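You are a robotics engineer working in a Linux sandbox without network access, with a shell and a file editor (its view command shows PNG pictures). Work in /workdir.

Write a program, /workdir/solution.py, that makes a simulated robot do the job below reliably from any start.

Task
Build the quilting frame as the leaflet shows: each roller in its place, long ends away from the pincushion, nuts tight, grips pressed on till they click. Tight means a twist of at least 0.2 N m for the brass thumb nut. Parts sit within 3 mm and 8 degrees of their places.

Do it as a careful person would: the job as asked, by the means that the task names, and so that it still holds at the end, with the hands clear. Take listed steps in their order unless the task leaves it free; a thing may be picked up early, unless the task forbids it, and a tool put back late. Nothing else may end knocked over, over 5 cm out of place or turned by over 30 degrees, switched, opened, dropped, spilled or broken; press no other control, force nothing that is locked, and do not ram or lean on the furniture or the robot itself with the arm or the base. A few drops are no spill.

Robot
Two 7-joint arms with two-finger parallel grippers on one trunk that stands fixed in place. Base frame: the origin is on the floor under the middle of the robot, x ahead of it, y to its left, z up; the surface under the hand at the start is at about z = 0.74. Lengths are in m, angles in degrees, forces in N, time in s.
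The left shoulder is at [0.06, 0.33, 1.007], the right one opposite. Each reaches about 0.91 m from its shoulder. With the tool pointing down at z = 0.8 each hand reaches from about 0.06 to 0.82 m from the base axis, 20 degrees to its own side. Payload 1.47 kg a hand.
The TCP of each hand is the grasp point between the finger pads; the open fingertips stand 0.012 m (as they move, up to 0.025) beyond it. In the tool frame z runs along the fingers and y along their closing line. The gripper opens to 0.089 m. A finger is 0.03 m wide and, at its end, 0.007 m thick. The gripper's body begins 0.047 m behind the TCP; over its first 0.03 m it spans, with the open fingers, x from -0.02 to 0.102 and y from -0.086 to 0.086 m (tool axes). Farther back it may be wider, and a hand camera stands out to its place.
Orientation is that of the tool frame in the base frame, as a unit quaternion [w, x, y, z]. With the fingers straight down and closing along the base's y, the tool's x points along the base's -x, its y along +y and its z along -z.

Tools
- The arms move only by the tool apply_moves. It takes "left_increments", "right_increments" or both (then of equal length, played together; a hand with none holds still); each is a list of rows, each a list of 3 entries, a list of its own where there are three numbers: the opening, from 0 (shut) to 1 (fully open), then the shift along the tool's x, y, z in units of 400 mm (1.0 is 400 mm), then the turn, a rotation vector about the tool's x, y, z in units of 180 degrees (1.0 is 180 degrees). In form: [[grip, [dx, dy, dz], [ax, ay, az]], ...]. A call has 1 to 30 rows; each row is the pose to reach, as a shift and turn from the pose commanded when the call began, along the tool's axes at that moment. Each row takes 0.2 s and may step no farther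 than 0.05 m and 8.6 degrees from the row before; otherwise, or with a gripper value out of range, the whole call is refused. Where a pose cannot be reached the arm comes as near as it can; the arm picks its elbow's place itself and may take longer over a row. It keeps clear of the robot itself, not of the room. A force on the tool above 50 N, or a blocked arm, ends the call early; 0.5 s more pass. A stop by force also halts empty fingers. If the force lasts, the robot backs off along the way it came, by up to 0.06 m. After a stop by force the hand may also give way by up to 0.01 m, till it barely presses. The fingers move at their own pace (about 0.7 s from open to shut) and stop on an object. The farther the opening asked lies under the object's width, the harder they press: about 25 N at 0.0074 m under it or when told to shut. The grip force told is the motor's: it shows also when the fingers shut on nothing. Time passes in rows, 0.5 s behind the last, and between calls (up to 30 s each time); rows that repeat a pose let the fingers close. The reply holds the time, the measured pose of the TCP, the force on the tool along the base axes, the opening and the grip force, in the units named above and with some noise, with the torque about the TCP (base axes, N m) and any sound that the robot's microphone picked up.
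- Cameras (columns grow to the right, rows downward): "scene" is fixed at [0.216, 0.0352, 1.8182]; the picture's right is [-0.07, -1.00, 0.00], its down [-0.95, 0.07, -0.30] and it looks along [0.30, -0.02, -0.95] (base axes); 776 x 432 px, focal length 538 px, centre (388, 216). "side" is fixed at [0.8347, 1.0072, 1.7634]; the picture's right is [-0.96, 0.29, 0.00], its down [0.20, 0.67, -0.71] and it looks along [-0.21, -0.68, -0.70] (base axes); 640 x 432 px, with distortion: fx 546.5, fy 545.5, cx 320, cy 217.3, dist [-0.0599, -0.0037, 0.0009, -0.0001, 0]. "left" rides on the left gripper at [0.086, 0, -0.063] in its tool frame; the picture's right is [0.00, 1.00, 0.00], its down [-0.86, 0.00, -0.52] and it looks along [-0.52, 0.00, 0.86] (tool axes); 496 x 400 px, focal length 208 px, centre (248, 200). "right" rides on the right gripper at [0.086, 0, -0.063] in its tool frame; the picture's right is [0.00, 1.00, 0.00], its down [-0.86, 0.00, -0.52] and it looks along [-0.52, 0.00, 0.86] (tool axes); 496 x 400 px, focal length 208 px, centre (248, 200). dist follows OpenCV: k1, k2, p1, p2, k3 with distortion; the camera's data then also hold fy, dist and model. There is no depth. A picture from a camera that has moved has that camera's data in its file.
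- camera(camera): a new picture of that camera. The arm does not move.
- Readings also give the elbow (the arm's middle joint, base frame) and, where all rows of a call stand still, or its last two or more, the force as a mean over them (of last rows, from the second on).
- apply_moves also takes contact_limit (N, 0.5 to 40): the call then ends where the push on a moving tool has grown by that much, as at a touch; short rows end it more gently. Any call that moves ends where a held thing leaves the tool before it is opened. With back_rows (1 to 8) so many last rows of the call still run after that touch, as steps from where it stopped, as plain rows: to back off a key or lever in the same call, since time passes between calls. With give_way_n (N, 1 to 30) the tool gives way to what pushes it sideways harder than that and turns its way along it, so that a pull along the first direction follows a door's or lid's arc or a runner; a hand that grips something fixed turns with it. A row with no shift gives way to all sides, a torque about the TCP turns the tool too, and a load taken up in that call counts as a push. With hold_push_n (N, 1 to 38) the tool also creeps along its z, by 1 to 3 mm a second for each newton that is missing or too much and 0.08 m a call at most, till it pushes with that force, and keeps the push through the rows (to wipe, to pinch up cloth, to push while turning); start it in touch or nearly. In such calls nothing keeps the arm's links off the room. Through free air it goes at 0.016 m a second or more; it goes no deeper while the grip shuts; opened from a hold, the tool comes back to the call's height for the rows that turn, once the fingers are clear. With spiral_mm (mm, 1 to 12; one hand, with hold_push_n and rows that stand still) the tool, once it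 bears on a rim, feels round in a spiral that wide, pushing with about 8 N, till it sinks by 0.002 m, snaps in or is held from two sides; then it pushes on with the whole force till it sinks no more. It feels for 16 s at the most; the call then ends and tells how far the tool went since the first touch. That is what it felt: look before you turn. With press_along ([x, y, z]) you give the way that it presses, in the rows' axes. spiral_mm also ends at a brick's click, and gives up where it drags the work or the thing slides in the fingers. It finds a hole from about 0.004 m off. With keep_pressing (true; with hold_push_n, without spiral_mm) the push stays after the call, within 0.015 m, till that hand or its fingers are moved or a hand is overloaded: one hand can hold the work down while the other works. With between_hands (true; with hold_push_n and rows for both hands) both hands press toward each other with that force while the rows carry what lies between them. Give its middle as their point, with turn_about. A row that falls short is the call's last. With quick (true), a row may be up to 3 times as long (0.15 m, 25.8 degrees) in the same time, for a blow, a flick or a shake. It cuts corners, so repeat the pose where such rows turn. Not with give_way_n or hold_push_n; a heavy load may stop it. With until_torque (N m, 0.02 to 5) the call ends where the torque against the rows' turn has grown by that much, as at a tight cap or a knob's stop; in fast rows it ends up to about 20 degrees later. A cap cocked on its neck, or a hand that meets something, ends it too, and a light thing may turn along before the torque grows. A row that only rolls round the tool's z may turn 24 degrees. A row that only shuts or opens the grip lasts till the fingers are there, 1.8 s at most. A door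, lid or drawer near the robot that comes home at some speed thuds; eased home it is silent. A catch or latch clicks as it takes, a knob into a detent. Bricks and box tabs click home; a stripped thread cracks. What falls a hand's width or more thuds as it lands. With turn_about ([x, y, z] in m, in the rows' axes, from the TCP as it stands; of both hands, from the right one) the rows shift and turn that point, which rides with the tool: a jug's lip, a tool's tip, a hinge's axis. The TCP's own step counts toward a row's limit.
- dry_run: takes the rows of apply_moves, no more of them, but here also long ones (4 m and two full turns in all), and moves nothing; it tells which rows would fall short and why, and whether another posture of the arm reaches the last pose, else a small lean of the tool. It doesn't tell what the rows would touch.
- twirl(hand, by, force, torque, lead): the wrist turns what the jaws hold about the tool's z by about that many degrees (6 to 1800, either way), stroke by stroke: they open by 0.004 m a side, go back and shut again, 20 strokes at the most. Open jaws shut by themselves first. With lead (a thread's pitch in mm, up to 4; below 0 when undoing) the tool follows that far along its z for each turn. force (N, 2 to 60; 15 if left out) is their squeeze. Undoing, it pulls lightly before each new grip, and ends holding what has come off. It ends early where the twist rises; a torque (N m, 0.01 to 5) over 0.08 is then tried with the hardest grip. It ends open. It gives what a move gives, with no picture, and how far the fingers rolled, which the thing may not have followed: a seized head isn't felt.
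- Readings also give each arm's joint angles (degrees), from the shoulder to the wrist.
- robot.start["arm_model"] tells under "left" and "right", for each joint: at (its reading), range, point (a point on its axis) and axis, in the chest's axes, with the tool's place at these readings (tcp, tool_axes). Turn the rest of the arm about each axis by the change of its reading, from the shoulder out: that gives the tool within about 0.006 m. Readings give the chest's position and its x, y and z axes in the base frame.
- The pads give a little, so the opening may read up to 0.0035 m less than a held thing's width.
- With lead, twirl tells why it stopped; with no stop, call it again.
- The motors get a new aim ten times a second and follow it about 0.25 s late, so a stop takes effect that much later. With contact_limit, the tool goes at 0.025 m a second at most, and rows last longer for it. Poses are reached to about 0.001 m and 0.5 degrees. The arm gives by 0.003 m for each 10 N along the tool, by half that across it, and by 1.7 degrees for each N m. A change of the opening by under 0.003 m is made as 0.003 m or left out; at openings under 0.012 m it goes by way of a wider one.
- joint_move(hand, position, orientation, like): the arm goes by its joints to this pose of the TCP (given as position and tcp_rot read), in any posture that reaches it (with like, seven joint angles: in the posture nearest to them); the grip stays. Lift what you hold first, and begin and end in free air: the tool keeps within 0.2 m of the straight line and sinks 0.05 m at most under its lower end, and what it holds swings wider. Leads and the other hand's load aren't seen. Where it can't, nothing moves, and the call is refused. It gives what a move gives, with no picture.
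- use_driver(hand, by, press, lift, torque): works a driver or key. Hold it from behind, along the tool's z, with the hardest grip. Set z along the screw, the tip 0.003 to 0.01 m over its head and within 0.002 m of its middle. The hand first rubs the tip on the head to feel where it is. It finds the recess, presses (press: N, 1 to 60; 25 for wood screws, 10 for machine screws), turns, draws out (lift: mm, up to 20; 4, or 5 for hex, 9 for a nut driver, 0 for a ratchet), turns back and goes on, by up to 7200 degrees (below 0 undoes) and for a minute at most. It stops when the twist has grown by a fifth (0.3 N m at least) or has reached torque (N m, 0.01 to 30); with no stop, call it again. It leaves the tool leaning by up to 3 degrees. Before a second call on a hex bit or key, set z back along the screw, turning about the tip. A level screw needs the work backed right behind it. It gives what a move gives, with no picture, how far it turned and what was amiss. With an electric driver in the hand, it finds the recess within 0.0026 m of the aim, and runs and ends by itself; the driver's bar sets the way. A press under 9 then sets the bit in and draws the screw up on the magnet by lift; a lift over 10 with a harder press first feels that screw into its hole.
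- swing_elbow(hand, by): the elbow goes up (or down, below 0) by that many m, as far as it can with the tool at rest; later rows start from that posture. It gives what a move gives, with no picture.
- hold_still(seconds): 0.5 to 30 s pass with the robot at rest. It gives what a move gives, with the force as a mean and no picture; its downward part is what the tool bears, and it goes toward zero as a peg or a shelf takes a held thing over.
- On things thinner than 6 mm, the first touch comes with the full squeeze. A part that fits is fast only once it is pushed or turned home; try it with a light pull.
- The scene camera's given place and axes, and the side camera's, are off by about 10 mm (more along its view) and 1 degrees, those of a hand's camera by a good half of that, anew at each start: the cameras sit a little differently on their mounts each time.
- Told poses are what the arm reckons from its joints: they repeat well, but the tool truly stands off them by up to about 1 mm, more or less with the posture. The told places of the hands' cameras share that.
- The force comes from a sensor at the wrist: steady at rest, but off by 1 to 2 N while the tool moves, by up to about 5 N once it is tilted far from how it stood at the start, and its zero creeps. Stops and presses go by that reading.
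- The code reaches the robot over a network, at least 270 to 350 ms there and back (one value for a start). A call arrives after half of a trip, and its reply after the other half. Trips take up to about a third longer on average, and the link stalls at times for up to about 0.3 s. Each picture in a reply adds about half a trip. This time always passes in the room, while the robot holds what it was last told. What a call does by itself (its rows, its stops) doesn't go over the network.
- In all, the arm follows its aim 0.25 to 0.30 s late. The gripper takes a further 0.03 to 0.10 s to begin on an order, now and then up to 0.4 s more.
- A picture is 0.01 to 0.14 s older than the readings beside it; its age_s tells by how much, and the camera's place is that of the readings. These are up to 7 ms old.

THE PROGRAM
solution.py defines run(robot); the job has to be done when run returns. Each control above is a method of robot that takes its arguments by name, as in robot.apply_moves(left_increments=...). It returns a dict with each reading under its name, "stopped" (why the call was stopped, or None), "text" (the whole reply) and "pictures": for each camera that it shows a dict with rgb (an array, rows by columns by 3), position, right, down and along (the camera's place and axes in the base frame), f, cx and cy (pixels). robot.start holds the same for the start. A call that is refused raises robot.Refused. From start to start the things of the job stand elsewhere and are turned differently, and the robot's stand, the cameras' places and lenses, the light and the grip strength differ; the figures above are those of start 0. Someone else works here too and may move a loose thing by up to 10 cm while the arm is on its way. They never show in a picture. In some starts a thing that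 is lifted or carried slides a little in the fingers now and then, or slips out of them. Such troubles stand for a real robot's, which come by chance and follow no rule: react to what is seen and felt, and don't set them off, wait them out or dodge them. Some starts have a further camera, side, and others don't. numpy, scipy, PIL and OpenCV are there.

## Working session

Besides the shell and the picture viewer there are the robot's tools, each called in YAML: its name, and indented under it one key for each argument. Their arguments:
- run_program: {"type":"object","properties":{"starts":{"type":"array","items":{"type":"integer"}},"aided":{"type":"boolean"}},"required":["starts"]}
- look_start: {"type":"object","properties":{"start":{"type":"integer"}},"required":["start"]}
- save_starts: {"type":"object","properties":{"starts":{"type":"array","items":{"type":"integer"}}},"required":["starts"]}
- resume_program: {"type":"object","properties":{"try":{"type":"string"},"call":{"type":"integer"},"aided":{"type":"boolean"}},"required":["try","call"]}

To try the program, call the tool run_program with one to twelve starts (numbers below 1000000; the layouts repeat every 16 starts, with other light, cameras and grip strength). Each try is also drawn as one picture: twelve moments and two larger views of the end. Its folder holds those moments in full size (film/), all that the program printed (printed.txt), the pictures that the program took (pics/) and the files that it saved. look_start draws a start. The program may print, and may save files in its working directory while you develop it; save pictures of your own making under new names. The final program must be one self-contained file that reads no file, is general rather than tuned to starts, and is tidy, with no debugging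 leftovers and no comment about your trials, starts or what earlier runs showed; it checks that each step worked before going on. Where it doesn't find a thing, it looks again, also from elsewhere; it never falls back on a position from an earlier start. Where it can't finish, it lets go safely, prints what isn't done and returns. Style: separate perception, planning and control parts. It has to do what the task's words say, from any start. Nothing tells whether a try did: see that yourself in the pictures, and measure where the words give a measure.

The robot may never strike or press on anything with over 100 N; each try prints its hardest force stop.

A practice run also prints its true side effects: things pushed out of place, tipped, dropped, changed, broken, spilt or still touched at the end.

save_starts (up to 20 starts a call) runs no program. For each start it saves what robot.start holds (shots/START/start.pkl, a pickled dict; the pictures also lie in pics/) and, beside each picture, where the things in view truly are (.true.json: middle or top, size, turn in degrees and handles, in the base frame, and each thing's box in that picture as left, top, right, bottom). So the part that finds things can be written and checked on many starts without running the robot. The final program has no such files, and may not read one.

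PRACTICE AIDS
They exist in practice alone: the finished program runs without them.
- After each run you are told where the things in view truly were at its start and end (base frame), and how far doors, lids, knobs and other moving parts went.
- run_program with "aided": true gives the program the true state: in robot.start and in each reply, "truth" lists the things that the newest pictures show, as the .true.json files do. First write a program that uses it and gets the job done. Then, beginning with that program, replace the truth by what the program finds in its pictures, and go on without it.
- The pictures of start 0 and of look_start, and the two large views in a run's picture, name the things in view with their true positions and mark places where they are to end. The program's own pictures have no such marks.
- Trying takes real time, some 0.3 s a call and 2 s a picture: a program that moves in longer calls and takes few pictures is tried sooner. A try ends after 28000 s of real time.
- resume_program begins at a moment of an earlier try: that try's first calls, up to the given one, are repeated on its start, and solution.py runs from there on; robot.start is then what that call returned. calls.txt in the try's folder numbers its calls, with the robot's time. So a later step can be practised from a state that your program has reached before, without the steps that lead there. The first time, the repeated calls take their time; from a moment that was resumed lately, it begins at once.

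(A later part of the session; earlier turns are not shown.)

```bash
cd /workdir; cat src/4_detection.py
```

```text
def mat_grey(view, region):
    """The colour of the mat: the middle of the nearly neutral pixels in a region of the picture."""
    pixels = view.smooth[region & ~view.fingers]
    tint = np.abs(np.diff(np.log(pixels + 4), axis=1))
    pixels = pixels[(tint[:, 0] < 0.17) & (tint[:, 1] < 0.2) & (pixels[:, 1] > 45)]
    return np.median(pixels, axis=0) if len(pixels) > 300 else np.full(3, 120.0)


def colour_classes(view, grey):
    """For each colour how much of it each pixel has. Colours are taken relative to the mat's grey."""
    levels = np.log((view.smooth + 4) / (grey + 4))
    red, yellow, light = levels[..., 0] - levels[..., 1], levels[..., 1] - levels[..., 2], levels[..., 1]
    neutral = (np.abs(red) < 0.11) & (np.abs(yellow) < 0.15)
    brass = (yellow > 0.6) & (red < 0.55) & (yellow > 1.7 * np.abs(red))
    classes = {
        "grey": neutral & (light > -0.8) & (light < 0.4),
        "white": neutral * np.clip((light - 0.05) / 0.3, 0, 1.5),
        "black": (np.abs(red) < 0.14) * (np.abs(yellow) < 0.2) * np.clip((-light - 0.1) / 0.6, 0, 2),
        "beech": (red > 0.08) & (yellow > red) & ~brass,
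        "walnut": (red > 0.11) & (red < 0.55) & (yellow < red) & (yellow > 0.1 * red) & (light < 0.15),
        "brass": brass | (view.smooth[..., 1] > 243),
        "red": (red > 0.45) & (yellow < 0.4 * red),
        "green": (red < -0.15) & (yellow > 0.13),
        "blue": (red < -0.08) & (yellow < -0.18),
    }
    return {name: np.float32(amount) for name, amount in classes.items()}


def disc(radius):
    return cv2.getStructuringElement(cv2.MORPH_ELLIPSE, (2 * radius + 1,) * 2)


def grown(mask, pixels):
    return cv2.dilate(np.uint8(mask), disc(pixels)).astype(bool)


class Grid:
    """Square cells over a rectangle of the table, x down the rows and y along them."""

    def __init__(self, low, high, cell):
        self.low, self.cell = np.array(low[:2], float), cell
        self.size = np.ceil((np.array(high[:2]) - self.low) / cell).astype(int) + 1

    def points(self, z):
        xy = self.low + self.cell * np.moveaxis(np.mgrid[:self.size[0], :self.size[1]], 0, -1)
        return np.concatenate([xy, np.full(xy.shape[:2] + (1,), z)], -1)

    def cells(self, points):
        index = np.clip(np.rint((points[..., :2] - self.low) / self.cell).astype(int), 0, self.size - 1)
        return index[..., 0], index[..., 1]

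    def paint(self, image, corners, value):
        at = (corners[:, 1::-1] - self.low[::-1]) / self.cell
        cv2.fillConvexPoly(image, cv2.convexHull(np.round(at * 8).astype(np.int32)), value, shift=3)

    def footprint(self, solids, pose):
        mask = np.zeros(self.size, np.uint8)
        for solid in solids:
            self.paint(mask, carry(pose, solid.corners), 1)
        return mask.astype(bool)


def level_map(grid, z, sights):
    """Lays sights on a level plane: +1 speaks for their colour, -1 against it."""
    points, total, weight = grid.points(z), 0, 0
    for sight in sights:
        at = np.float32(np.clip(sight.view.project(points), -9, 9999))
        seen = cv2.remap(np.float32(sight.usable), at, None, cv2.INTER_NEAREST) / ((points - sight.view.eye) ** 2).sum(-1) ** 2
        total, weight = total + seen * (2 * cv2.remap(sight.amount, at, None, cv2.INTER_LINEAR) - 1), weight + seen
    return np.float32(total / np.maximum(weight, 1e-6))


def footprint_peaks(grid, evidence, solids, yaws, rim, count, least):
    """The places and turns at which a footprint has the most evidence inside and the least round it."""
    radius = grid.cell * np.ceil((max(np.linalg.norm(s.corners[:, :2], axis=1).max() for s in solids) + rim) / grid.cell)
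    patch, scores = Grid((-radius, -radius), (radius - 1e-9, radius - 1e-9), grid.cell), []
    for yaw in yaws:
        inner = patch.footprint(solids, make_pose(ORIGIN, turn(Z, yaw)))
        outer = grown(inner, round(rim / grid.cell)) & ~inner
        scores.append(cv2.filter2D(evidence, -1, np.float32(inner / inner.sum() - outer / outer.sum()) / 2, borderType=cv2.BORDER_CONSTANT))
    best, best_yaw, peaks = np.max(scores, axis=0), np.argmax(scores, axis=0), []
    while len(peaks) < count and best.max() > least:
        cell = np.unravel_index(best.argmax(), best.shape)
        peaks.append((grid.low + grid.cell * np.array(cell), yaws[best_yaw[cell]], float(best[cell])))
        best[grown(grid.footprint(solids, make_pose((*peaks[-1][0], 0), turn(Z, peaks[-1][1]))), 2)] = -9
    return peaks


def edge_strength(view):
    """For each pixel how surely an edge runs through it."""
    slopes = np.stack([cv2.Sobel(view.smooth, cv2.CV_32F, *order) for order in ((1, 0), (0, 1))], -1)
    return np.float32(np.clip(np.sqrt((slopes ** 2).sum((-1, -2))) / 50, 0, 1))


def outline_peaks(grid, evidence, outline, yaws, allowed, count):
    """The allowed places, and the turns, at which the points of an outline have the most evidence."""
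    radius = grid.cell * np.ceil(np.linalg.norm(outline[:, :2], axis=1).max() / grid.cell)
    patch, scores = Grid((-radius, -radius), (radius - 1e-9, radius - 1e-9), grid.cell), []
    for yaw in yaws:
        kernel = np.zeros(patch.size, np.float32)
        np.add.at(kernel, patch.cells(outline @ turn(Z, yaw).T), 1 / len(outline))
        scores.append(cv2.filter2D(evidence, -1, kernel, borderType=cv2.BORDER_CONSTANT))
    best, best_yaw = np.where(allowed, np.max(scores, axis=0), -9), np.argmax(scores, axis=0)
    for _ in range(count):
        cell = np.unravel_index(best.argmax(), best.shape)
        yield grid.low + grid.cell * np.array(cell), yaws[best_yaw[cell]]
        cv2.circle(best, (int(cell[1]), int(cell[0])), round(0.012 / grid.cell), -9, -1)


class Sight:
    """How much of one colour each pixel of a view has, and which pixels can be trusted."""

    def __init__(self, view, amount, usable):
        self.view, self.amount, self.usable = view, amount, usable

    def match(self, solids, pose, search=0.0):
        """How much more of the colour lies inside a silhouette than round it, less if much of it is hidden.

        The silhouette is shifted by up to `search` metres; the best shift is told in pixels.
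        """
        scale = self.view.focal / max(0.05, self.view.in_camera(pose[:3, 3])[2])
        rim, slack = max(2, round(0.004 * scale)), round(search * scale)
        mask = self.view.silhouette(solids, pose)
        x, y, w, h = cv2.boundingRect(np.uint8(mask))
        if w * h < 25:
            return 0.0, np.zeros(2)
        inner = np.pad(mask[y:y + h, x:x + w], rim)
        outer = grown(inner, rim) & ~inner
        pad = rim + slack
        corner = np.float32([[1, 0, pad - x], [0, 1, pad - y]])
        usable, amount = (cv2.warpAffine(np.float32(image), corner, (w + 2 * pad, h + 2 * pad)) for image in (self.usable, self.amount))
        seen_in, seen_out, sum_in, sum_out = (cv2.matchTemplate(image, np.float32(region), cv2.TM_CCORR)
                                              for image in (usable, usable * amount) for region in (inner, outer))
        scores = np.minimum(1, sum_in / (seen_in + 5) - sum_out / (seen_out + 5)) * np.minimum(1, 1.5 * seen_in / inner.sum())
        scores -= 0.03 * (np.mgrid[-slack:slack + 1, -slack:slack + 1] ** 2).sum(0) / max(1, slack) ** 2
        return float(scores.max()), np.array(np.unravel_index(scores.argmax(), scores.shape))[::-1] - slack


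@dataclass(eq=False)
class Part:
    kind: Kind
    pose: np.ndarray
    score: float = 0.0

    def middle(self):
        return carry(self.pose, self.kind.middle)


ON_A_LEVEL = np.array([0.010, 0.010, 0.0005, 0.3, 0.3, 10])
ASKEW = np.array([0.010, 0.010, 0.003, 7, 7, 10])
PROPPED = np.array([0.010, 0.010, 0.010, 10, 7, 10])
STILL_THERE, FOUND, SURE = 0.5, 0.55, 0.78  # means of silhouette match and edge support


class Scene:
    """What is known of the mat, the frame, the rollers' rack and the loose parts."""

    def __init__(self):
        self.mat = self.base = self.rack = None
        self.filled = []  # the seats that have their parts
        self.loose = []
        self.misses = []  # the tool's poses in failed tries to take something or to set it down
        self.last_seen = None  # where a part was before it went missing

    def frame(self):
        """The base with everything that has been put on it."""
        shape = Shape().include(BASE, np.eye(4))
        for seat in self.filled:
            shape.include(seat.kind.shape, seat.pose)
        return shape

    def fixtures(self):
        return [(self.frame(), self.base)] + ([] if self.rack is None else [(RACK, self.rack)])

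    def over_mat(self, points, border=0.0):
        return np.all(np.abs(carry(inverse(self.mat), points)[..., :2]) < MAT_HALF + border, -1)

    def over_table(self, points, border=0.0):
        """The table ends a little in front of the mat, and the leaflet stands behind it."""
        local = carry(inverse(self.mat), points)
        return (local[..., 0] > -MAT_HALF[0] - 0.04 - border) & np.all(np.abs(local[..., :2]) < MAT_HALF + (0.1, 0.2), -1)

    def ground(self, points, border=0.0):
        """The height of the table, the mat or the board under each point."""
        over_board = np.all(np.abs(carry(inverse(self.base), points)[..., :2]) < BOARD_HALF + border, -1)
        return np.where(over_board, MAT + BOARD, np.where(self.over_mat(points, border), MAT, TABLE))

    def lies_flat(self, part):
        """Whether a part is sure to lie on one level. One that does not stays askew between the pads."""
        ground = self.ground(carry(part.pose, part.kind.shape.corners()), 0.002)
        even = np.ptp(ground) == 0 or (ground.max() <= MAT and self.over_mat(part.middle(), -0.01))
        return part.kind in ROLLERS or (even and (not part.kind.long or angle_between(part.pose[:3, 2], Z) < 3))

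    def colours(self, view):
        if not hasattr(view, "colours"):
            points = view.on_mat_level
            region = np.all(np.abs(points[..., :2] - (0.55, 0)) < (0.18, 0.5), -1) if self.mat is None else self.over_mat(points)
            view.colours = colour_classes(view, mat_grey(view, region))
        return view.colours

    def find_mat(self, views):
        shape = Shape(0.005).block(*MAT_HALF, MAT - TABLE)
        grid = Grid((0.15, -0.7), (1.05, 0.8), 0.005)
        evidence = level_map(grid, MAT, [Sight(v, self.colours(v)["grey"], ~v.fingers) for v in views])
        evidence = cv2.morphologyEx(evidence, cv2.MORPH_CLOSE, np.ones((3, 11)))
        peaks = footprint_peaks(grid, evidence, shape.solids, range(-9, 10, 3), 0.025, 1, 0.2)
        for xy, yaw, _ in peaks:
            shape.edges = shape.edges[shape.edges[:, 0, 2] > MAT - TABLE - 1e-6]
            self.mat = fit_shape(views, shape, make_pose((*xy, TABLE), turn(Z, yaw)), ON_A_LEVEL, (6, 4, 3)).pose
        return bool(peaks)

    def grid(self, cell):
        return Grid(self.mat[:2, 3] - MAT_HALF - (0.08, 0.2), self.mat[:2, 3] + MAT_HALF + (0.1, 0.2), cell)

    def find_base(self, views):
        """Finds the board as the place where the mat does not show, and its way round by the studs and the ring."""
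        grid, frame = self.grid(0.005), self.frame()
        sights = [Sight(v, 1 - self.colours(v)["grey"], ~v.fingers & self.over_mat(v.on_mat_level, -0.003)) for v in views]
        peaks = footprint_peaks(grid, level_map(grid, MAT + BOARD / 2, sights), BASE.solids[:1], range(0, 180, 4), 0.02, 2, 0.2)
        fits = [fit_shape(views, frame, make_pose((*xy, MAT), turn(Z, yaw + half)), ON_A_LEVEL, (10, 6, 4, 3, 2))
                for xy, yaw, _ in peaks for half in (0, 180)]
        best = max(fits, key=lambda fit: fit.support, default=None)
        if best is None or best.support < 0.35:
            return False
        self.base = best.pose
        return True

    def covered(self, view, parts):
        """The pixels that show the hand, what stands on the board, or one of some parts."""
        covered = view.fingers | view.silhouette(self.frame().solids[1:] + [RING], self.base)
        for part in parts:
            covered |= view.silhouette(part.kind.shape.solids, part.pose)
        return covered

    def sight(self, view, kind, others):
        """A view's evidence for a kind of part, less the hand, the other things and backgrounds of its colour."""
        covered, points, amount = self.covered(view, others), view.on_mat_level, self.colours(view)[kind.colour]
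        alike = np.zeros_like(covered)
        if kind.colour in ("black", "white", "walnut"):
            alike = ~self.over_table(points, -0.003)
        if kind.colour == "beech":
            alike = ~self.over_mat(points, -0.003) | grown(view.silhouette(BASE.solids[:1], self.base), 1)
            if self.rack is not None:
                alike |= view.silhouette(RACK.solids, self.rack)
        return Sight(view, amount, ~covered & ~(alike & (amount > 0.3)))

    def forget_moved(self, view, held=None):
        """Strikes off the loose parts that a view should show and does not."""
        things = self.loose + ([Part(held.kind, view.tool @ held.pose)] if held else [])
        silhouettes = {part: view.silhouette(part.kind.shape.solids, part.pose) for part in things}
        cover, sights = np.sum(list(silhouettes.values()), axis=0), {}
        for part in list(self.loose):
            solids = part.kind.shape.solids[part.kind.coloured]
            if norm(view.eye - part.middle()) > 0.36 or not view.clear_of_hand(carry(part.pose, solids[0].corners)).all():
                continue
            if part.kind not in sights:
                sights[part.kind] = self.sight(view, part.kind, [])
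            sight = Sight(view, sights[part.kind].amount, sights[part.kind].usable & (cover == silhouettes[part]))
            if sight.usable[silhouettes[part]].mean() > 0.7 and sight.match(solids, part.pose, 0.004)[0] < 0.3:
                self.loose.remove(part)

    def track_frame(self, view, hiding=()):
        """Follows the frame, which slides a little as it is worked on. Tells whether it was seen."""
        frame, spread = self.frame(), np.array([0.008, 0.008, 0.0002, 0.05, 0.05, 3])
        fit = fit_shape([view], frame, self.base, spread, (5, 3, 2, 1.5), others=hiding)
        if fit.support < 0.6:
            starts = [shifted(self.base, turn(Z, angle) @ X * 0.009) for angle in range(0, 360, 60)]
            fit = max([fit] + [fit_shape([view], frame, start, spread, (7, 4, 3, 2, 1.5), others=hiding) for start in starts], key=lambda f: f.support)
        if fit.support < 0.4 or fit.count < 60:
            return False
        self.base = make_pose((*fit.pose[:2, 3], MAT), turn(Z, heading(fit.pose[:3, 0])))
        return True

    def locate(self, view, seat, hiding):
        """The pose of a seat, by its landmark."""
        spread = np.array([0.0015, 0.0015, 0.0001, 0.02, 0.02, 0.5])
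        axes = np.eye(3)
        if seat.kind is GRIPS:
            spread, axes = np.array([0.001, 0.0015, 0.0005, 0.02, 0.02, 0.02]), self.base[:3, :3]
        fit = fit_shape([view], seat.landmark, self.base, spread, (2.5, 2, 1.5, 1.5), axes, hiding)
        return (fit.pose if fit.support > 0.4 and fit.count > 8 else self.base) @ seat.pose

    def height_over_seat(self, view, seat):
        """How far short of its seat a part is, or None if it is not there."""
        pose = self.base @ seat.pose
        spread = np.array([0.001, 0.001, 0.004, 0.5, 1.5, 0.5])
        if seat.kind is NUTS:  # it may sit cocked on the start of the thread
            spread = np.array([0.0015, 0.0015, 0.004, 6, 6, 0.5])
        fits = [fit_shape([view], seat.kind.shape, shifted(pose, rise * pose[:3, 2]), spread, (3, 2, 1.5, 1.5), pose[:3, :3], self.fixtures())
                for rise in (0, 0.006, 0.012)]
        best = max(fits, key=lambda fit: fit.support)
        if best.support > 0.4 and best.count > 15:
            return carry(inverse(pose), best.pose[:3, 3])[2]
        if seat.kind is NUTS and self.sight(view, NUTS, []).match(NUTS.shape.solids, shifted(pose, NUT_START * Z), 0.004)[0] > 0.5:
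            return NUT_START
        return None

    def missing(self, kind):
        return kind.count - sum(thing.kind.upright is kind for thing in self.filled + self.loose)

    def misses_near(self, point):
        return sum(norm(miss[:2, 3] - point[:2]) < 0.035 for miss in self.misses)

    def add_part(self, part, least):
        """Takes up a part that shows well enough and is not one that is known already."""
        new = part and part.score > least and all(norm(part.middle() - other.middle()) > 0.015 for other in self.loose)
        self.loose += [part] if new else []
        return new

    def find_parts(self, views, kinds=KINDS):
        """Looks for the parts that are not accounted for."""
        grid = self.grid(0.003)
        for kind in kinds:
            if self.missing(kind) <= 0:
                continue
            solids = kind.shape.solids[kind.coloured]
            z = MAT + kind.rests[0].lift + kind.middle[2] - kind.shape.corners()[:, 2].min()
            evidence = level_map(grid, z, [self.sight(view, kind, self.loose) for view in views])
            yaws = range(0, 180, 4) if kind.long else [0]
            for xy, yaw, _ in footprint_peaks(grid, evidence, solids, yaws, 0.008, self.missing(kind) + 3, 0.2):
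                point = np.array([*xy, z])
                for chosen in best_views(views, carry(make_pose(point - kind.middle, turn(Z, yaw)), solids[0].corners)):
                    if self.missing(kind) <= 0 or self.add_part(Examination(self, chosen, kind, point, self.loose).best(yaw), FOUND):
                        break
            rollers = [part for part in self.loose if part.kind in ROLLERS]
            if self.rack is None and len(rollers) == 3:
                self.rack = make_pose(np.mean([part.middle() for part in rollers], axis=0), rollers[0].pose[:3, :3])

    def find_by_outline(self, view, kind):
        """Looks for a long part by its edges: on the table or the board its colour does not set it off."""
        centre, found = view.on_level(view.centre, MAT), []
        grid, colour = Grid(centre - 0.25, centre + 0.25, 0.002), self.colours(view)[kind.colour] * ~self.covered(view, self.loose)
        edges = Sight(view, edge_strength(view) * grown(colour, 2), ~grown(view.fingers, 3))
        for rest, ground in itertools.product(kind.rests[:2], (TABLE, MAT + BOARD)):
            lying = fallen_over(kind, rest.roll)
            points = lying.shape.edges[:, 0]
            top = points[points[:, 2] > points[:, 2].max() - 1e-6]
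            allowed = (np.abs(self.ground(grid.points(0)) - ground) < 0.01) & self.over_table(grid.points(0))
            for xy, yaw in outline_peaks(grid, level_map(grid, ground + top[0, 2], [edges]), top, np.arange(0, rest.period, 3), allowed, 3):
                guess = Part(lying, make_pose((*xy, ground), turn(Z, yaw)))
                part = Examination(self, [view], kind, guess.middle(), self.loose).confirm(guess)
                if part and colour[view.silhouette(lying.shape.solids, part.pose)].mean() > 0.7:
                    found.append(replace(part, score=part.score - rest.handicap))
        self.add_part(max(found, key=lambda part: part.score, default=None), 0.6)


class Examination:
    """Compares some views with the ways in which a kind of part may lie near a point."""

    def __init__(self, scene, views, kind, point, others):
        self.scene, self.views, self.kind, self.point = scene, views, kind, point
        self.sights = [scene.sight(view, kind, others) for view in views]
        near = [part for part in others if norm(part.middle() - point) < 0.06 + 0.1 * (kind.long + part.kind.long)]
        self.hiding = scene.fixtures() + [(part.kind.shape, part.pose) for part in near]

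    def settled(self, kind, rest, yaw, point):
        """The pose in which a part rests with its middle on the first view's ray through a point."""
        eye, rotation = self.views[0].eye, turn(Z, yaw) @ rest.rotation
        offsets = (np.r_[kind.shape.corners(), kind.shape.edges[::3, 0]] - kind.middle) @ rotation.T
        for _ in range(2):
            ground = self.scene.ground(point + offsets, -0.004)
            if not kind.long:  # too short to lean on the board
                ground = np.minimum(ground, max(MAT, self.scene.ground(point)))
            z = (ground - offsets[:, 2]).max() + rest.lift
            point = eye + (point - eye) * (z - eye[2]) / (point[2] - eye[2])
        return make_pose(point - rotation @ kind.middle, rotation)

    def guess(self, rest, yaw):
        """The part at a pose where its silhouette covers its colour, scored by how well it does."""
        view, kind = self.views[0], fallen_over(self.kind, rest.roll)
        solids, pose = kind.shape.solids[kind.coloured], self.settled(kind, rest, yaw, self.point)
        score, shift = self.sights[0].match(solids, pose, 0.012)
        middle = carry(pose, kind.middle)
        pose = self.settled(kind, rest, yaw, view.on_level(view.project(middle) + shift, middle[2]))
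        return Part(kind, pose, np.mean([score] + [sight.match(solids, pose, 0.002)[0] for sight in self.sights[1:]]))

    def fitted(self, part, spread, handicap=0.0, least_match=0.0):
        """The part moved onto the pictures' edges, with its score; None if too little of it shows."""
        kind = part.kind
        fit = fit_shape(self.views, kind.shape, part.pose, spread, (4, 3, 2, 1.5, 1.5), others=self.hiding)
        match = np.mean([sight.match(kind.shape.solids[kind.coloured], fit.pose)[0] for sight in self.sights])
        return Part(kind, fit.pose, (fit.support + max(match, least_match)) / 2 - handicap) if fit.count > 15 else None

    def confirm(self, part):
        """A part, fitted from where it is thought to lie. Its edges will do if a shadow spoils its colour."""
        level = np.abs(part.pose[2, :3]).max() > np.cos(np.radians(1.5))
        return self.fitted(part, ON_A_LEVEL if level else ASKEW, 0.02, 0.55)

    def as_resting(self, rest, guess):
        """A guess, fitted; None if what is seen rules that way of lying out."""
        kind = guess.kind
        uneven = not rest.lift and np.ptp(self.scene.ground(carry(guess.pose, kind.shape.solids[0].corners))) > 0
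        if guess.score < 0.25 or (rest.at_step and not uneven):
            return None
        spread = PROPPED if rest.propped else ASKEW if uneven and (kind.long or rest.period) else ON_A_LEVEL
        part = self.fitted(guess, spread, rest.handicap)
        if part and rest.mark and fit_shape(self.views, rest.mark, part.pose, ON_A_LEVEL / 10, (2, 1.5)).support < 0.7:
            return None
        return None if part and rest.at_step and angle_between(part.pose[:3, 2], Z) < 13 else part

    def likeliest(self, rests, yaw, count):
        """Fits of so many of the best guesses for some ways of lying."""
        step = 180 if self.kind.long else 22.5
        guesses = [(rest, self.guess(rest, yaw + angle)) for rest in rests for angle in np.arange(0, max(1, rest.period), step)]
        guesses.sort(key=lambda guess: -guess[1].score)
        return list(filter(None, (self.as_resting(*guess) for guess in guesses[:count])))

    def best(self, yaw, known=None):
        """The part as it fits the pictures best, or None."""
        found = [part for rest in self.kind.rests for part in self.likeliest([rest], yaw, 3)]
        if known:
            found += filter(None, [self.confirm(known)])
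        if self.kind.long and found and max(part.score for part in found) < SURE:
            found += self.likeliest(propped_rests(self.kind), yaw, 6)
        return max(found, key=lambda part: part.score, default=None)


def best_views(views, points):
    """For each camera its one or two nearest views that show some points, the camera with the nearest first."""
    shown = sorted(((norm(v.eye - points.mean(0)) / share ** 2, k) for k, v in enumerate(views)
                    if (share := v.clear_of_hand(points).mean()) > 0.5))
    by_camera = {}
    for _, k in shown:
        by_camera.setdefault(views[k].side, []).append(views[k])
    return [chosen[:2] for chosen in by_camera.values()]


def held_pose(view, held):
    """The pose of a held part in the tool's frame. It may have slid down or tipped between the pads.

    The fingers hide much of a small part, so its picture counts no more than where it was taken.
    """
    kind, pose, axes = held.kind, view.tool @ held.pose, view.tool[:3, :3]
    bite = carry(view.tool, (tip_length(kind.width) - kind.depth) * Z)
    down = -Z if axes[2, 2] < -0.7 else axes[:, 2]
    spread = np.array([0.0015, 0.0004, 0.0004, 0.3, 1.5, 0.3] if kind.long else [0.0005, 0.0003, 0.0001, 0.1, 0.1, 0.1])
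    found = []
    for slide, tip in itertools.product((0, 0.004, 0.008, 0.013), (0, -5, 5, -11, 11) if kind.long else (0,)):
        start = shifted(turned(pose, turn(axes[:, 1], tip), bite), slide * down)
        fit = fit_shape([view], kind.shape, start, spread, (3, 2, 1.5, 1.5), axes)
        found.append((fit.support - 0.12 * bool(slide or tip), between(start, fit.pose, 1 if kind.long else 0.5)))
    return inverse(view.tool) @ max(found, key=lambda option: option[0])[1]


def locate_nut(views, guess, height_spread):
    """The foot of a nut that sits on its stud."""
    fit = fit_shape(views, NUTS.shape, make_pose(guess), np.array([0.003, 0.003, height_spread, 0.1, 0.1, 0.1]), (5, 3, 2, 1.5, 1.5))
    return fit.pose[:3, 3] if fit.support > 0.4 else guess
```

```bash
cd /workdir; cat src/8_job.py | head -520
```

```text
class Crew:
    """Both arms, and how they get about without touching anything."""

    def __init__(self, robot, scene):
        self.scene = scene
        self.arms = left, right = Arm(robot, "left"), Arm(robot, "right")
        left.other, right.other = right, left

    def swing(self, arm, joints, pose=None):
        arm.rise()
        if not arm.held and arm.asked_opening < FULL_OPENING:
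            arm.set_opening(FULL_OPENING)
        route = Room(self.scene).route(arm, joints)
        if route is None:
            raise Setback(f"the {arm.side} arm has no clear way")
        for via in route[:-1]:
            arm.swing_to(via)
        arm.swing_to(joints, pose)

    def go_home(self, arm):
        if np.abs(arm.joints - arm.home).max() > 8:
            self.swing(arm, arm.home)

    def travel(self, arm, pose, joints):
        if not arm.other.engaged:
            self.go_home(arm.other)
        with contextlib.suppress(Refusal):
            return self.swing(arm, joints, pose)
        try:
            self.go_home(arm)
            self.swing(arm, joints, pose)
        except Refusal:
            arm.refused.append(joints)
            raise

    def look_at(self, point, toward=0, height=0.25, arms=None):
        """Brings the arm that gets there best over a point, and gives that arm."""
        room = Room(self.scene)
        plans = {arm: plan_look(room, arm, point, toward, height) for arm in arms or self.arms}
        arm = min(plans, key=lambda arm: plans[arm][0])
        if plans[arm][0] >= IMPOSSIBLE:
            raise Setback("no camera gets over a place")
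        self.travel(arm, *plans[arm][1:])
        return arm

    def come_clear(self):
        """Frees the hands from whatever they were at, and lifts them."""
        for arm in self.arms:
            arm.engaged = False
            arm.loosen()
            arm.rise()


class Scout:
    """Takes the hand cameras to where things can be seen."""

    def __init__(self, robot, crew):
        self.crew, self.scene = crew, crew.scene
        self.pictures = {arm: [dict(robot.start["pictures"][arm.side], tcp=arm.tcp)] for arm in crew.arms}
        self.angles = itertools.cycle((0, 50, -50, 20, 85, -25, -85))  # headings to look from

    def calibrated_views(self):
        for arm, pictures in self.pictures.items():
            arm.mount = calibrate_mount(pictures)
        return [View(picture, arm.mount, FULL_OPENING, arm.side) for arm, pictures in self.pictures.items() for picture in pictures[1:]]

    def first_picture(self, arm, pose):
        """Takes a picture from high up. The right elbow, which may be near a wall, is drawn in before the hand turns."""
        drawn_in = [make_pose(pose[:3, 3] + (0.04, 0.04, 0), arm.pose[:3, :3])] if arm.side == "right" else []
        for target in drawn_in + [pose]:
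            with contextlib.suppress(Setback):
                arm.swing_to(first_posture(arm, target), target)
        self.pictures[arm].append(arm.picture())

    def survey(self):
        """Finds how the cameras sit, then the mat, the base and the loose parts."""
        scene, (left, right) = self.scene, self.crew.arms
        for ahead, height, tilt in ((0.42, 1.05, 31), (0.46, 1.14, 31), (0.40, 1.12, 20), (0.48, 1.08, 38)):
            for arm, y in ((left, 0.28), (right, -0.20)):
                self.first_picture(arm, make_pose((ahead, y, height), tool_rotation(0, tilt)))
            views = self.calibrated_views()
            if scene.find_mat(views) and scene.find_base(views):
                break
        else:
            raise Setback("the mat and the base are not to be seen")
        for arm in (right, left):
            arm.home = plan_home(Room(scene), arm)
        for arm, y in ((left, 0.33), (left, 0.12), (right, -0.10), (right, -0.31)):
            with contextlib.suppress(Setback):
                self.pictures[arm].append(self.crew.look_at(carry(scene.mat, (-0.15, y, 0)), arms=[arm]).picture())
        views = self.calibrated_views()
        scene.find_mat(views)
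        scene.find_base(views)
        scene.find_parts(views)

    def search(self, kinds, everywhere):
        """Looks where a part was last seen, or all over the table, till no part of these kinds is missing."""
        scene, views = self.scene, []
        start = scene.mat[:3, 3] if scene.last_seen is None else scene.last_seen
        spots = [carry(scene.mat, (x, y, 0)) for x in (-0.15, 0.04) for y in (0.38, 0.13, -0.13, -0.38)]
        spots = sorted(spots, key=lambda spot: norm(spot - start)) * everywhere
        for point in [start] * 2 * (scene.last_seen is not None) + spots:
            if all(scene.missing(kind) <= 0 for kind in kinds):
                break
            with contextlib.suppress(Setback):
                views = [self.crew.look_at(point * (1, 1, 0) + MAT * Z, next(self.angles)).look()] + views[:2]
                scene.track_frame(views[0])
                scene.forget_moved(views[0])
                scene.find_parts(views)
                if CHEEKS in kinds and scene.missing(CHEEKS) > 0:
                    scene.find_by_outline(views[0], CHEEKS)
        scene.last_seen = None

    def find_frame(self):
        """Makes sure of where the frame stands, from high up."""
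        scene, views = self.scene, []
        for y, toward in ((0, 0), (0.1, 30), (-0.1, -30)):
            views.append(self.crew.look_at(scene.base[:3, 3] + (-0.06, y, 0), toward, 0.36).look())
            if scene.track_frame(views[-1]) or scene.find_base(views):
                return
        raise Setback("the base is not to be seen")

    def inspect(self, seat, allowed):
        """How far short of its seat a part is at the least, as seen from up to three sides; None if it is not there."""
        heights = []
        for toward in (0, 70, -70):
            with contextlib.suppress(Setback):
                point = carry(self.scene.base, seat.pose[:3, 3])
                view = self.crew.look_at(point - turn(Z, toward) @ X * 0.05, toward, 0.17).look()
                self.scene.track_frame(view)
                height = self.scene.height_over_seat(view, seat)
                heights += [] if height is None else [height]
            if heights and min(heights) <= allowed:
                break
        return min(heights, default=None)


class Porter:
    """Takes parts from the table and sets them down on it."""

    def __init__(self, crew):
        self.crew, self.scene = crew, crew.scene
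        self.origins = []  # where the held part came from, if it can go back there

    def sight_part(self, transfer):
        """Looks at a part from far and from near, and gives the transfer as it has to be for what was seen."""
        scene, arm, part, pick = self.scene, transfer.arm, transfer.part, transfer.pick
        self.crew.travel(arm, pick.above, pick.joints)
        far = arm.look()
        scene.forget_moved(far)
        scene.find_parts([far])
        if part not in scene.loose:
            raise Setback(f"a {part.kind.name} is not where it was")
        clearance = Room(scene).lifts([pick.tool], hand_points(FULL_OPENING))[0, -1] + 0.012
        arm.move(shifted(pick.tool, np.clip(clearance, 0.045, pick.above[2, 3] - pick.tool[2, 3]) * Z), wait=2)
        others = [other for other in scene.loose if other is not part]
        seen = Examination(scene, [arm.look(), far], part.kind.upright, part.middle(), others).best(heading(part.pose[:3, 0]), part)
        if seen is None or seen.score < STILL_THERE:
            scene.loose.remove(part)
            raise Setback(f"a {part.kind.name} is not where it was")
        part.kind, part.pose = seen.kind, seen.pose
        revised = plan_transfer(Room(scene, part), [arm], part, transfer.goal, keep=pick.tool)
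        if revised is None or revised.cost > transfer.cost + 20 or np.any(np.greater(gap(revised.pick.tool, pick.tool), (0.025, 25))):
            raise Setback(f"a {part.kind.name} lies otherwise than it seemed")
        return revised

    @staticmethod
    def close_on(arm, kind, opening):
        """Shuts the fingers, and opens them again if what they find is not as wide as the part."""
        arm.set_opening(0)
        found = abs(arm.opening - kind.width + 0.001) < 0.004
        if not found:
            arm.set_opening(max(opening, arm.opening + 0.006))
        return found

    def grasp(self, transfer):
        """Comes down round a part and closes on it. A touch does no harm if the pads are deep enough by then."""
        arm, part, pick = transfer.arm, transfer.part, transfer.pick
        arm.move(make_pose((*pick.tool[:2, 3], arm.pose[2, 3]), pick.tool[:3, :3]), opening=pick.opening, wait=2)
        if arm.move(pick.tool, step=0.005, contact_limit=4):
            if arm.pose[2, 3] - pick.tool[2, 3] > max(0.003, part.kind.depth - pick.raised - 0.001):
                raise Setback(f"the hand met something over a {part.kind.name}")
            arm.shift(0.001 * Z)
        hold = inverse(arm.pose) @ pick.tool @ pick.hold
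        hold[1, 3] = 0
        self.scene.loose.remove(part)
        if not self.close_on(arm, part.kind, pick.opening):
            raise Setback(f"the hand did not close on a {part.kind.name}")
        arm.held = Part(part.kind, hold)

    def take(self, transfer):
        """Takes a part and lifts it. Gives the visit with which it is to be put at its goal."""
        arm, self.scene.last_seen = transfer.arm, transfer.part.middle()
        try:
            transfer = self.sight_part(transfer)
            self.grasp(transfer)
        except Setback:
            self.scene.misses.append(transfer.pick.tool)
            raise
        on_frame = self.scene.ground(transfer.part.middle()) > MAT
        self.origins = [] if on_frame else [transfer.part.pose]
        if on_frame:
            arm.rise()
        else:
            arm.move(shifted(arm.pose, 0.008 * Z), *plan_lift(Room(self.scene), arm))
        if not arm.held:
            self.scene.loose.append(transfer.part)
            raise Setback(f"a {transfer.part.kind.name} is stuck")
        return transfer.place

    def drag(self, drag):
        """Presses the shut fingertips lightly on a part and draws it along. Where it ends up has to be seen."""
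        arm, tool = drag.arm, drag.pick.tool
        self.crew.travel(arm, drag.pick.above, drag.pick.joints)
        self.scene.loose.remove(drag.part)
        self.scene.last_seen = drag.part.middle()
        arm.move(shifted(tool, 0.025 * Z), opening=0, wait=3)
        if not arm.move(shifted(tool, -0.006 * Z), step=0.002, contact_limit=2) or arm.pose[2, 3] > tool[2, 3] + 0.010:
            raise Setback(f"the fingertips did not find a {drag.part.kind.name}")
        arm.wipe(drag.goal.pose[:3, 3] - drag.part.pose[:3, 3], 3)
        arm.rise()

    def set_down(self, arm, goal, place):
        """Puts the held part on a free spot of the mat."""
        kind = arm.held.kind
        self.crew.travel(arm, place.above, place.joints)
        view = arm.look()
        arm.held.pose = held_pose(view, arm.held)
        self.scene.forget_moved(view, arm.held)
        tool = shifted(aligned(arm.pose, arm.held, goal.pose), place.raised * Z)
        arm.move(shifted(tool, 0.05 * Z))
        if arm.move(shifted(tool, -0.001 * Z), step=0.005, contact_limit=3) and arm.pose[2, 3] > tool[2, 3] + 0.009:
            self.scene.misses.append(tool)
            self.origins = []
            raise Setback(f"the spot for a {kind.name} is not free")
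        self.scene.loose.append(Part(kind, goal.pose))
        arm.let_go()

    def put_away(self, arm):
        """Sets the held part down on a free spot that is easy to get at."""
        plan = plan_put_away(Room(self.scene), arm, self.origins)
        if plan is None:
            raise Setback(f"there is no free spot for a {arm.held.kind.name}")
        self.set_down(arm, *plan)

    def hand_over(self, arm, giving):
        """Holds a fallen part out to the other hand, which takes it the right way up and sets it down."""
        other, taking, (kind, frame) = arm.other, giving.onward, arm.held.kind.fallen
        self.crew.travel(arm, giving.tool, giving.joints)
        arm.engaged = True
        self.crew.travel(other, taking.above, taking.joints)
        arm.held.pose = held_pose(arm.look(), arm.held)
        pose = arm.pose @ arm.held.pose @ frame
        tool = shifted(taking.tool, carry(pose, (held_at(kind, taking.hold), 0, 0)) - carry(taking.tool @ taking.hold, (held_at(kind, taking.hold), 0, 0)))
        other.move(tool @ make_pose(-0.04 * Z), opening=taking.opening)
        if other.move(tool, step=0.005, contact_limit=4) or not self.close_on(other, kind, taking.opening):
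            other.move(taking.above)
            raise Setback(f"the {kind.name} was not handed over")
        other.held, arm.held, arm.engaged = Part(kind, inverse(other.pose) @ pose), None, False
        arm.set_opening(giving.opening)
        arm.shift(-HANDOVER_STAND_OFF * arm.pose[:3, 2])
        self.put_away(other)


class TapPattern:
    """Offsets on a square grid, the likeliest first. The aim is less sure, by a stretch, along the line of sight."""

    def __init__(self, pitch, stretch, count):
        self.untried = list(pitch * np.array(list(itertools.product(range(-6, 7), repeat=2))))
        self.stretch, self.count = stretch, count
        self.tried, self.heights = [], []

    def note(self, height):
        """Takes down where the last tap ended."""
        self.heights.append(height)

    def centre(self):
        """A tap that sank a little deeper than most has met the hole's edge, so the search goes on round it."""
        sank = self.heights and min(self.heights) < np.median(self.heights) - 0.0006
        return self.tried[int(np.argmin(self.heights))] if sank else 0

    def __iter__(self):
        for _ in range(self.count):
            distances = np.linalg.norm((np.array(self.untried) - self.centre()) / (self.stretch, 1), axis=1)
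            self.tried.append(self.untried.pop(int(distances.argmin())))
            yield self.tried[-1]


class Fitter:
    """Puts held parts on the frame."""

    def __init__(self, crew, scout):
        self.crew, self.scout, self.scene = crew, scout, crew.scene

    def aim(self, arm, seat):
        """Sees the held part and its seat in one picture, and gives the tool's pose with the part on the seat."""
        view = arm.look()
        arm.held.pose = held_pose(view, arm.held)
        hiding = [(seat.kind.shape, view.tool @ arm.held.pose)]
        if not self.scene.track_frame(view, hiding):
            raise FrameLost("the base is not where it was")
        return aligned(arm.pose, arm.held, self.scene.locate(view, seat, hiding))

    @staticmethod
    def feel_in(arm, tool, way, entry, depth, pattern):
        """Taps round the aim till the part goes on by a depth, and gives the aim that worked."""
        across = unit(np.cross(np.cross(way, tool[:3, 1]), way))
        along, level = np.cross(way, across), entry
        for a, b in pattern:
            aim = shifted(tool, a * along + b * across)
            back = shifted(arm.pose, (level + 0.0025 - (arm.pose[:3, 3] - tool[:3, 3]) @ way) * way)
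            inward = [shifted(aim, d * way) for d in np.arange(level + 0.0025, entry - depth - 0.0014, -0.0015)]
            if not arm.play([back, inward[0]] + inward, contact_limit=2.5):
                return aim
            reached = (arm.pose[:3, 3] - tool[:3, 3]) @ way
            if reached < entry - depth + 0.002:
                return aim
            pattern.note(reached)
            level = max(reached, entry - 0.002)
        arm.shift(0.015 * way, step=0.005)
        raise Setback(f"the {arm.held.kind.name} does not go on")

    @staticmethod
    def slide_home(arm, tool):
        """Lowers a part that has gone on; where it binds, the hand gives way to the side."""
        for limit in (4, 5, 7, 10):
            free = arm.force
            if not arm.move(tool, step=0.005, contact_limit=limit) or arm.pose[2, 3] - tool[2, 3] < 0.003:
                return
            tool = shifted(tool, np.clip(0.0005 * (arm.force - free), -0.0015, 0.0015) * (1, 1, 0))
        raise Setback(f"the {arm.held.kind.name} binds")

    def lower_on(self, arm, seat, tool):
        """Puts a part on from above and lets it go."""
        kind = seat.kind
        arm.move(make_pose((*tool[:2, 3], arm.pose[2, 3]), tool[:3, :3]), step=0.01)
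        if kind in ROLLERS + (PINCUSHION,):
            if arm.move(shifted(tool, (seat.entry + 0.016) * Z), step=0.005, wait=2, contact_limit=4):
                raise Setback(f"the {kind.name} met something on its way down")
            tool = self.aim(arm, seat)
        arm.move(shifted(tool, (seat.entry + 0.005) * Z), step=0.005, contact_limit=3)
        if kind in ROLLERS:
            tool = self.feel_in(arm, tool, Z, seat.entry, seat.entry - 0.001, TapPattern(0.0015, 2, 21))
        elif kind is PINCUSHION:
            tool = self.feel_in(arm, tool, Z, seat.entry, 0.0015, TapPattern(0.0025, 1.5, 13))
        else:
            tool = self.feel_in(arm, tool, Z, seat.entry, min(0.010, seat.entry - 0.009), TapPattern(0.0012, 1.8, 33))
        raised = Room(self.scene).squeeze([tool], kind.width + 0.006)[0][0]
        self.slide_home(arm, shifted(tool, (seat.drop if kind is NUTS else min(raised, seat.drop)) * Z))
        arm.let_go()

    @contextlib.contextmanager
    def backed(self, arm, seat, way):
        """Has the other hand stand behind the short end of the roller that a grip goes on."""
        other, arm.engaged = arm.other, True
        backstop = plan_backstop(Room(self.scene), other, self.scene.base @ make_pose((ROLLER_X, seat.pose[1, 3], AXLE_Z)))
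        if backstop is None:
            raise Setback("no hand can back the roller")
        self.crew.travel(other, backstop.above, backstop.joints)
        other.set_opening(0)
        other.move(shifted(backstop.tool, 0.03 * Z))
        try:
            if other.move(backstop.tool, step=0.005, contact_limit=4):
                raise Setback("the hand met something behind the roller")
            if not other.shift(0.022 * way, step=0.0015, contact_limit=2):
                raise Setback("the hand did not find the roller's short end")
            yield
        finally:
            arm.engaged = False
            other.shift(-0.012 * way, step=0.005)
            other.rise()

    def press_on(self, arm, seat, tool, way):
        """Presses a grip on its axle till it clicks, and lets it go."""
        with self.backed(arm, seat, way):
            ready = shifted(tool, (seat.entry + 0.018) * way)
            arm.move(make_pose((*ready[:2, 3], arm.pose[2, 3]), ready[:3, :3]))
            if arm.move(ready, step=0.005, wait=2, contact_limit=4):
                raise Setback("the grip met something on its way down")
            tool = self.aim(arm, seat)
            arm.move(shifted(tool, (seat.entry + 0.005) * way), step=0.005, contact_limit=3)
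            self.feel_in(arm, tool, way, seat.entry, 0.007, TapPattern(0.0014, 2.1, 37))
            try:
                if not any(arm.press(way, force) for force in (22, 28, 33)):
                    print("A grip was pressed on without a click being heard.")
            finally:
                arm.let_go(way)

    def plan(self, arm, seat):
        place = plan_place(Room(self.scene), arm, arm.held, seat_goal(self.scene, seat))
        if place is None:
            raise Setback(f"the {seat.kind.name} cannot be put on as it is held")
        return place

    def bring(self, arm, seat, place, way):
        """Takes the held part over its seat and aims. If either has shifted, the hand comes to it anew."""
        for _ in range(3):
            self.crew.travel(arm, place.above, place.joints)
            arm.move(first_look(place.tool, arm.held, way), step=0.005, wait=3, contact_limit=4)
            try:
                tool = self.aim(arm, seat)
                if np.all(np.less(gap(tool, place.tool), (0.02, 8))):
                    return tool
            except FrameLost:
                self.scout.find_frame()
            place = self.plan(arm, seat)
        raise Setback(f"the {seat.kind.name} does not line up with its seat")

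    def check(self, arm, seat):
        """Sees that a part is on its seat. One that hangs above it counts as loose again."""
        scene, allowed = self.scene, 0.015 if seat.kind is NUTS else 0.005
        view = arm.look()
        scene.track_frame(view, [(seat.kind.shape, scene.base @ seat.pose)])
        height = scene.height_over_seat(view, seat)
        if height is None or height > allowed:
            height = self.scout.inspect(seat, allowed)
        if height is None:
            scene.last_seen = carry(scene.base, seat.pose[:3, 3])
            raise Setback(f"the {seat.kind.name} is not on its seat")
        if height > allowed and seat.kind is not GRIPS:
            scene.loose.append(Part(seat.kind, shifted(scene.base @ seat.pose, height * Z)))
            raise Setback(f"the {seat.kind.name} hangs above its seat")
        scene.filled.append(seat)

    def fit(self, arm, seat, place):
        """Puts the held part on its seat, with a fresh look and plan after a setback, and checks that it is there."""
        for _ in range(2):
            way = self.scene.base[:3, :3] @ seat.pose[:3, 2]
            tool = self.bring(arm, seat, place, way)
            try:
                self.press_on(arm, seat, tool, way) if seat.kind is GRIPS else self.lower_on(arm, seat, tool)
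            except Setback as setback:
                print(f"Setback: {setback}.")
                self.crew.come_clear()
            if not arm.held:
                return self.check(arm, seat)
            place = self.plan(arm, seat)
        raise Setback(f"the {seat.kind.name} has to be taken anew")


class NutRunner:
    """Runs a nut down its stud, stroke by stroke, till it bears the twist that is asked for."""
    PITCH, TIGHT, MOST_TURNS = 0.001, 0.22, 10

    def __init__(self, crew, seat):
        self.crew, self.scene, self.seat = crew, crew.scene, seat
        self.nut = self.seat_point() + NUT_START * Z  # as seen
        self.felt = np.zeros(3)  # how far aside from there the stud is felt to be
        self.strokes = plan_strokes(Room(self.scene, seat), crew.arms, self.seat_point())
        if self.strokes is None:
            raise Setback("no hand can turn a nut")
        self.arm, self.toward = self.strokes.arm, self.strokes.middle

    def seat_point(self):
        return carry(self.scene.base, self.seat.pose[:3, 3])

    def pose(self, toward, rise=0.0):
        """The pads stay down by the bar: from there they reach the nut all along its way."""
        axis = np.r_[self.nut[:2], self.seat_point()[2] + self.PITCH / 2 + rise] + self.felt
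        return stroke_pose(axis, toward, self.strokes.tilt)

    def swivel(self, end, opening, pause, rise=0.0, lead=0.0, **options):
        """Waits so many rows for the fingers, and then turns about the stud. Tells whether a twist ended the turn."""
        start, step = self.toward, 20 if self.strokes.tilt == 0 else 12
        headings = np.linspace(start, end, 2 + int(abs(end - start) / step))
        rows = [self.pose(toward, rise + lead * (toward - start) / 360) for toward in headings]
        stopped = self.arm.play(rows[:1] * pause + rows[1:], opening, quick=True, **options)
        self.toward = end + wrap(heading(np.cross(self.arm.pose[:3, 1], -Z)) - end)
        return stopped

    def swivel_back(self, rise=0.0, height_spread=0.002):
        """Turns the open hand back to where a stroke begins, and sees the nut from both ends of the way."""
        self.swivel(self.toward, STROKE_OPENING, 3, rise)
        views = [self.arm.look()]
        self.swivel(self.strokes.first, STROKE_OPENING, 0, rise)
        self.arm.play([self.arm.pose] * 2)
        self.nut = locate_nut(views + [self.arm.look()], self.nut, height_spread)

    def approach(self):
        """Brings the open fingers down round the nut."""
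        arm, strokes, rise = self.arm, self.strokes, 0.026
        above = travel_pose(self.pose(self.toward))
        cost, joints = Room(self.scene).posture(arm, above, strokes.joints, 30)
        self.crew.travel(arm, above, joints if cost < IMPOSSIBLE else strokes.joints)
        arm.move(self.pose(self.toward, rise), opening=STROKE_OPENING, wait=2)
        if not self.scene.track_frame(arm.look()):
            raise FrameLost("the base is not where it was")
        self.nut = self.seat_point() + NUT_START * Z
        self.swivel(max(strokes.last, strokes.first - 90), STROKE_OPENING, 0, rise)
        self.swivel_back(rise, 0.004)
        self.nut[2] = min(self.nut[2], self.seat_point()[2] + NUT_START)
        arm.move(self.pose(self.toward, rise))
        if arm.move(self.pose(self.toward), step=0.005, contact_limit=4) and gap(arm.pose, self.pose(self.toward))[0] > 0.003:
            raise Setback("the hand met something at a nut")

    def stroke(self):
        """Turns the nut once. If that draws the hand aside, it did not turn about the stud, and the next stroke does better."""
        twisted = self.swivel(self.strokes.last, 0, 3, lead=self.PITCH, until_torque=self.TIGHT)
        begin, end = (turn(Z, toward) @ X for toward in (self.strokes.first, self.toward))
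        aside = (self.arm.tcp - self.arm.pose[:3, 3]) @ (begin - end) / max(1, norm(begin - end) ** 2)
        self.felt = np.clip(self.felt + 0.6 * aside * begin, -0.004, 0.004)
        return twisted, self.strokes.first - self.toward

    def run_down(self):
        """Turns till the twist has ended a stroke with the nut down on the bar, and then a fresh stroke as it begins.

        Every few strokes it looks where the nut is.
        """
        lowest, turns, seated = self.seat_point()[2], 0, False
        for count in range(int(self.MOST_TURNS * 360 / (self.strokes.first - self.strokes.last))):
            twisted, angle = self.stroke()
            if twisted and seated and angle < 60:
                return
            turns += angle / 360
            self.nut[2] = max(self.nut[2] - self.PITCH * angle / 360, lowest)
            if count % 4 and not twisted:
                self.swivel(self.strokes.first, STROKE_OPENING, 2)
            else:
```

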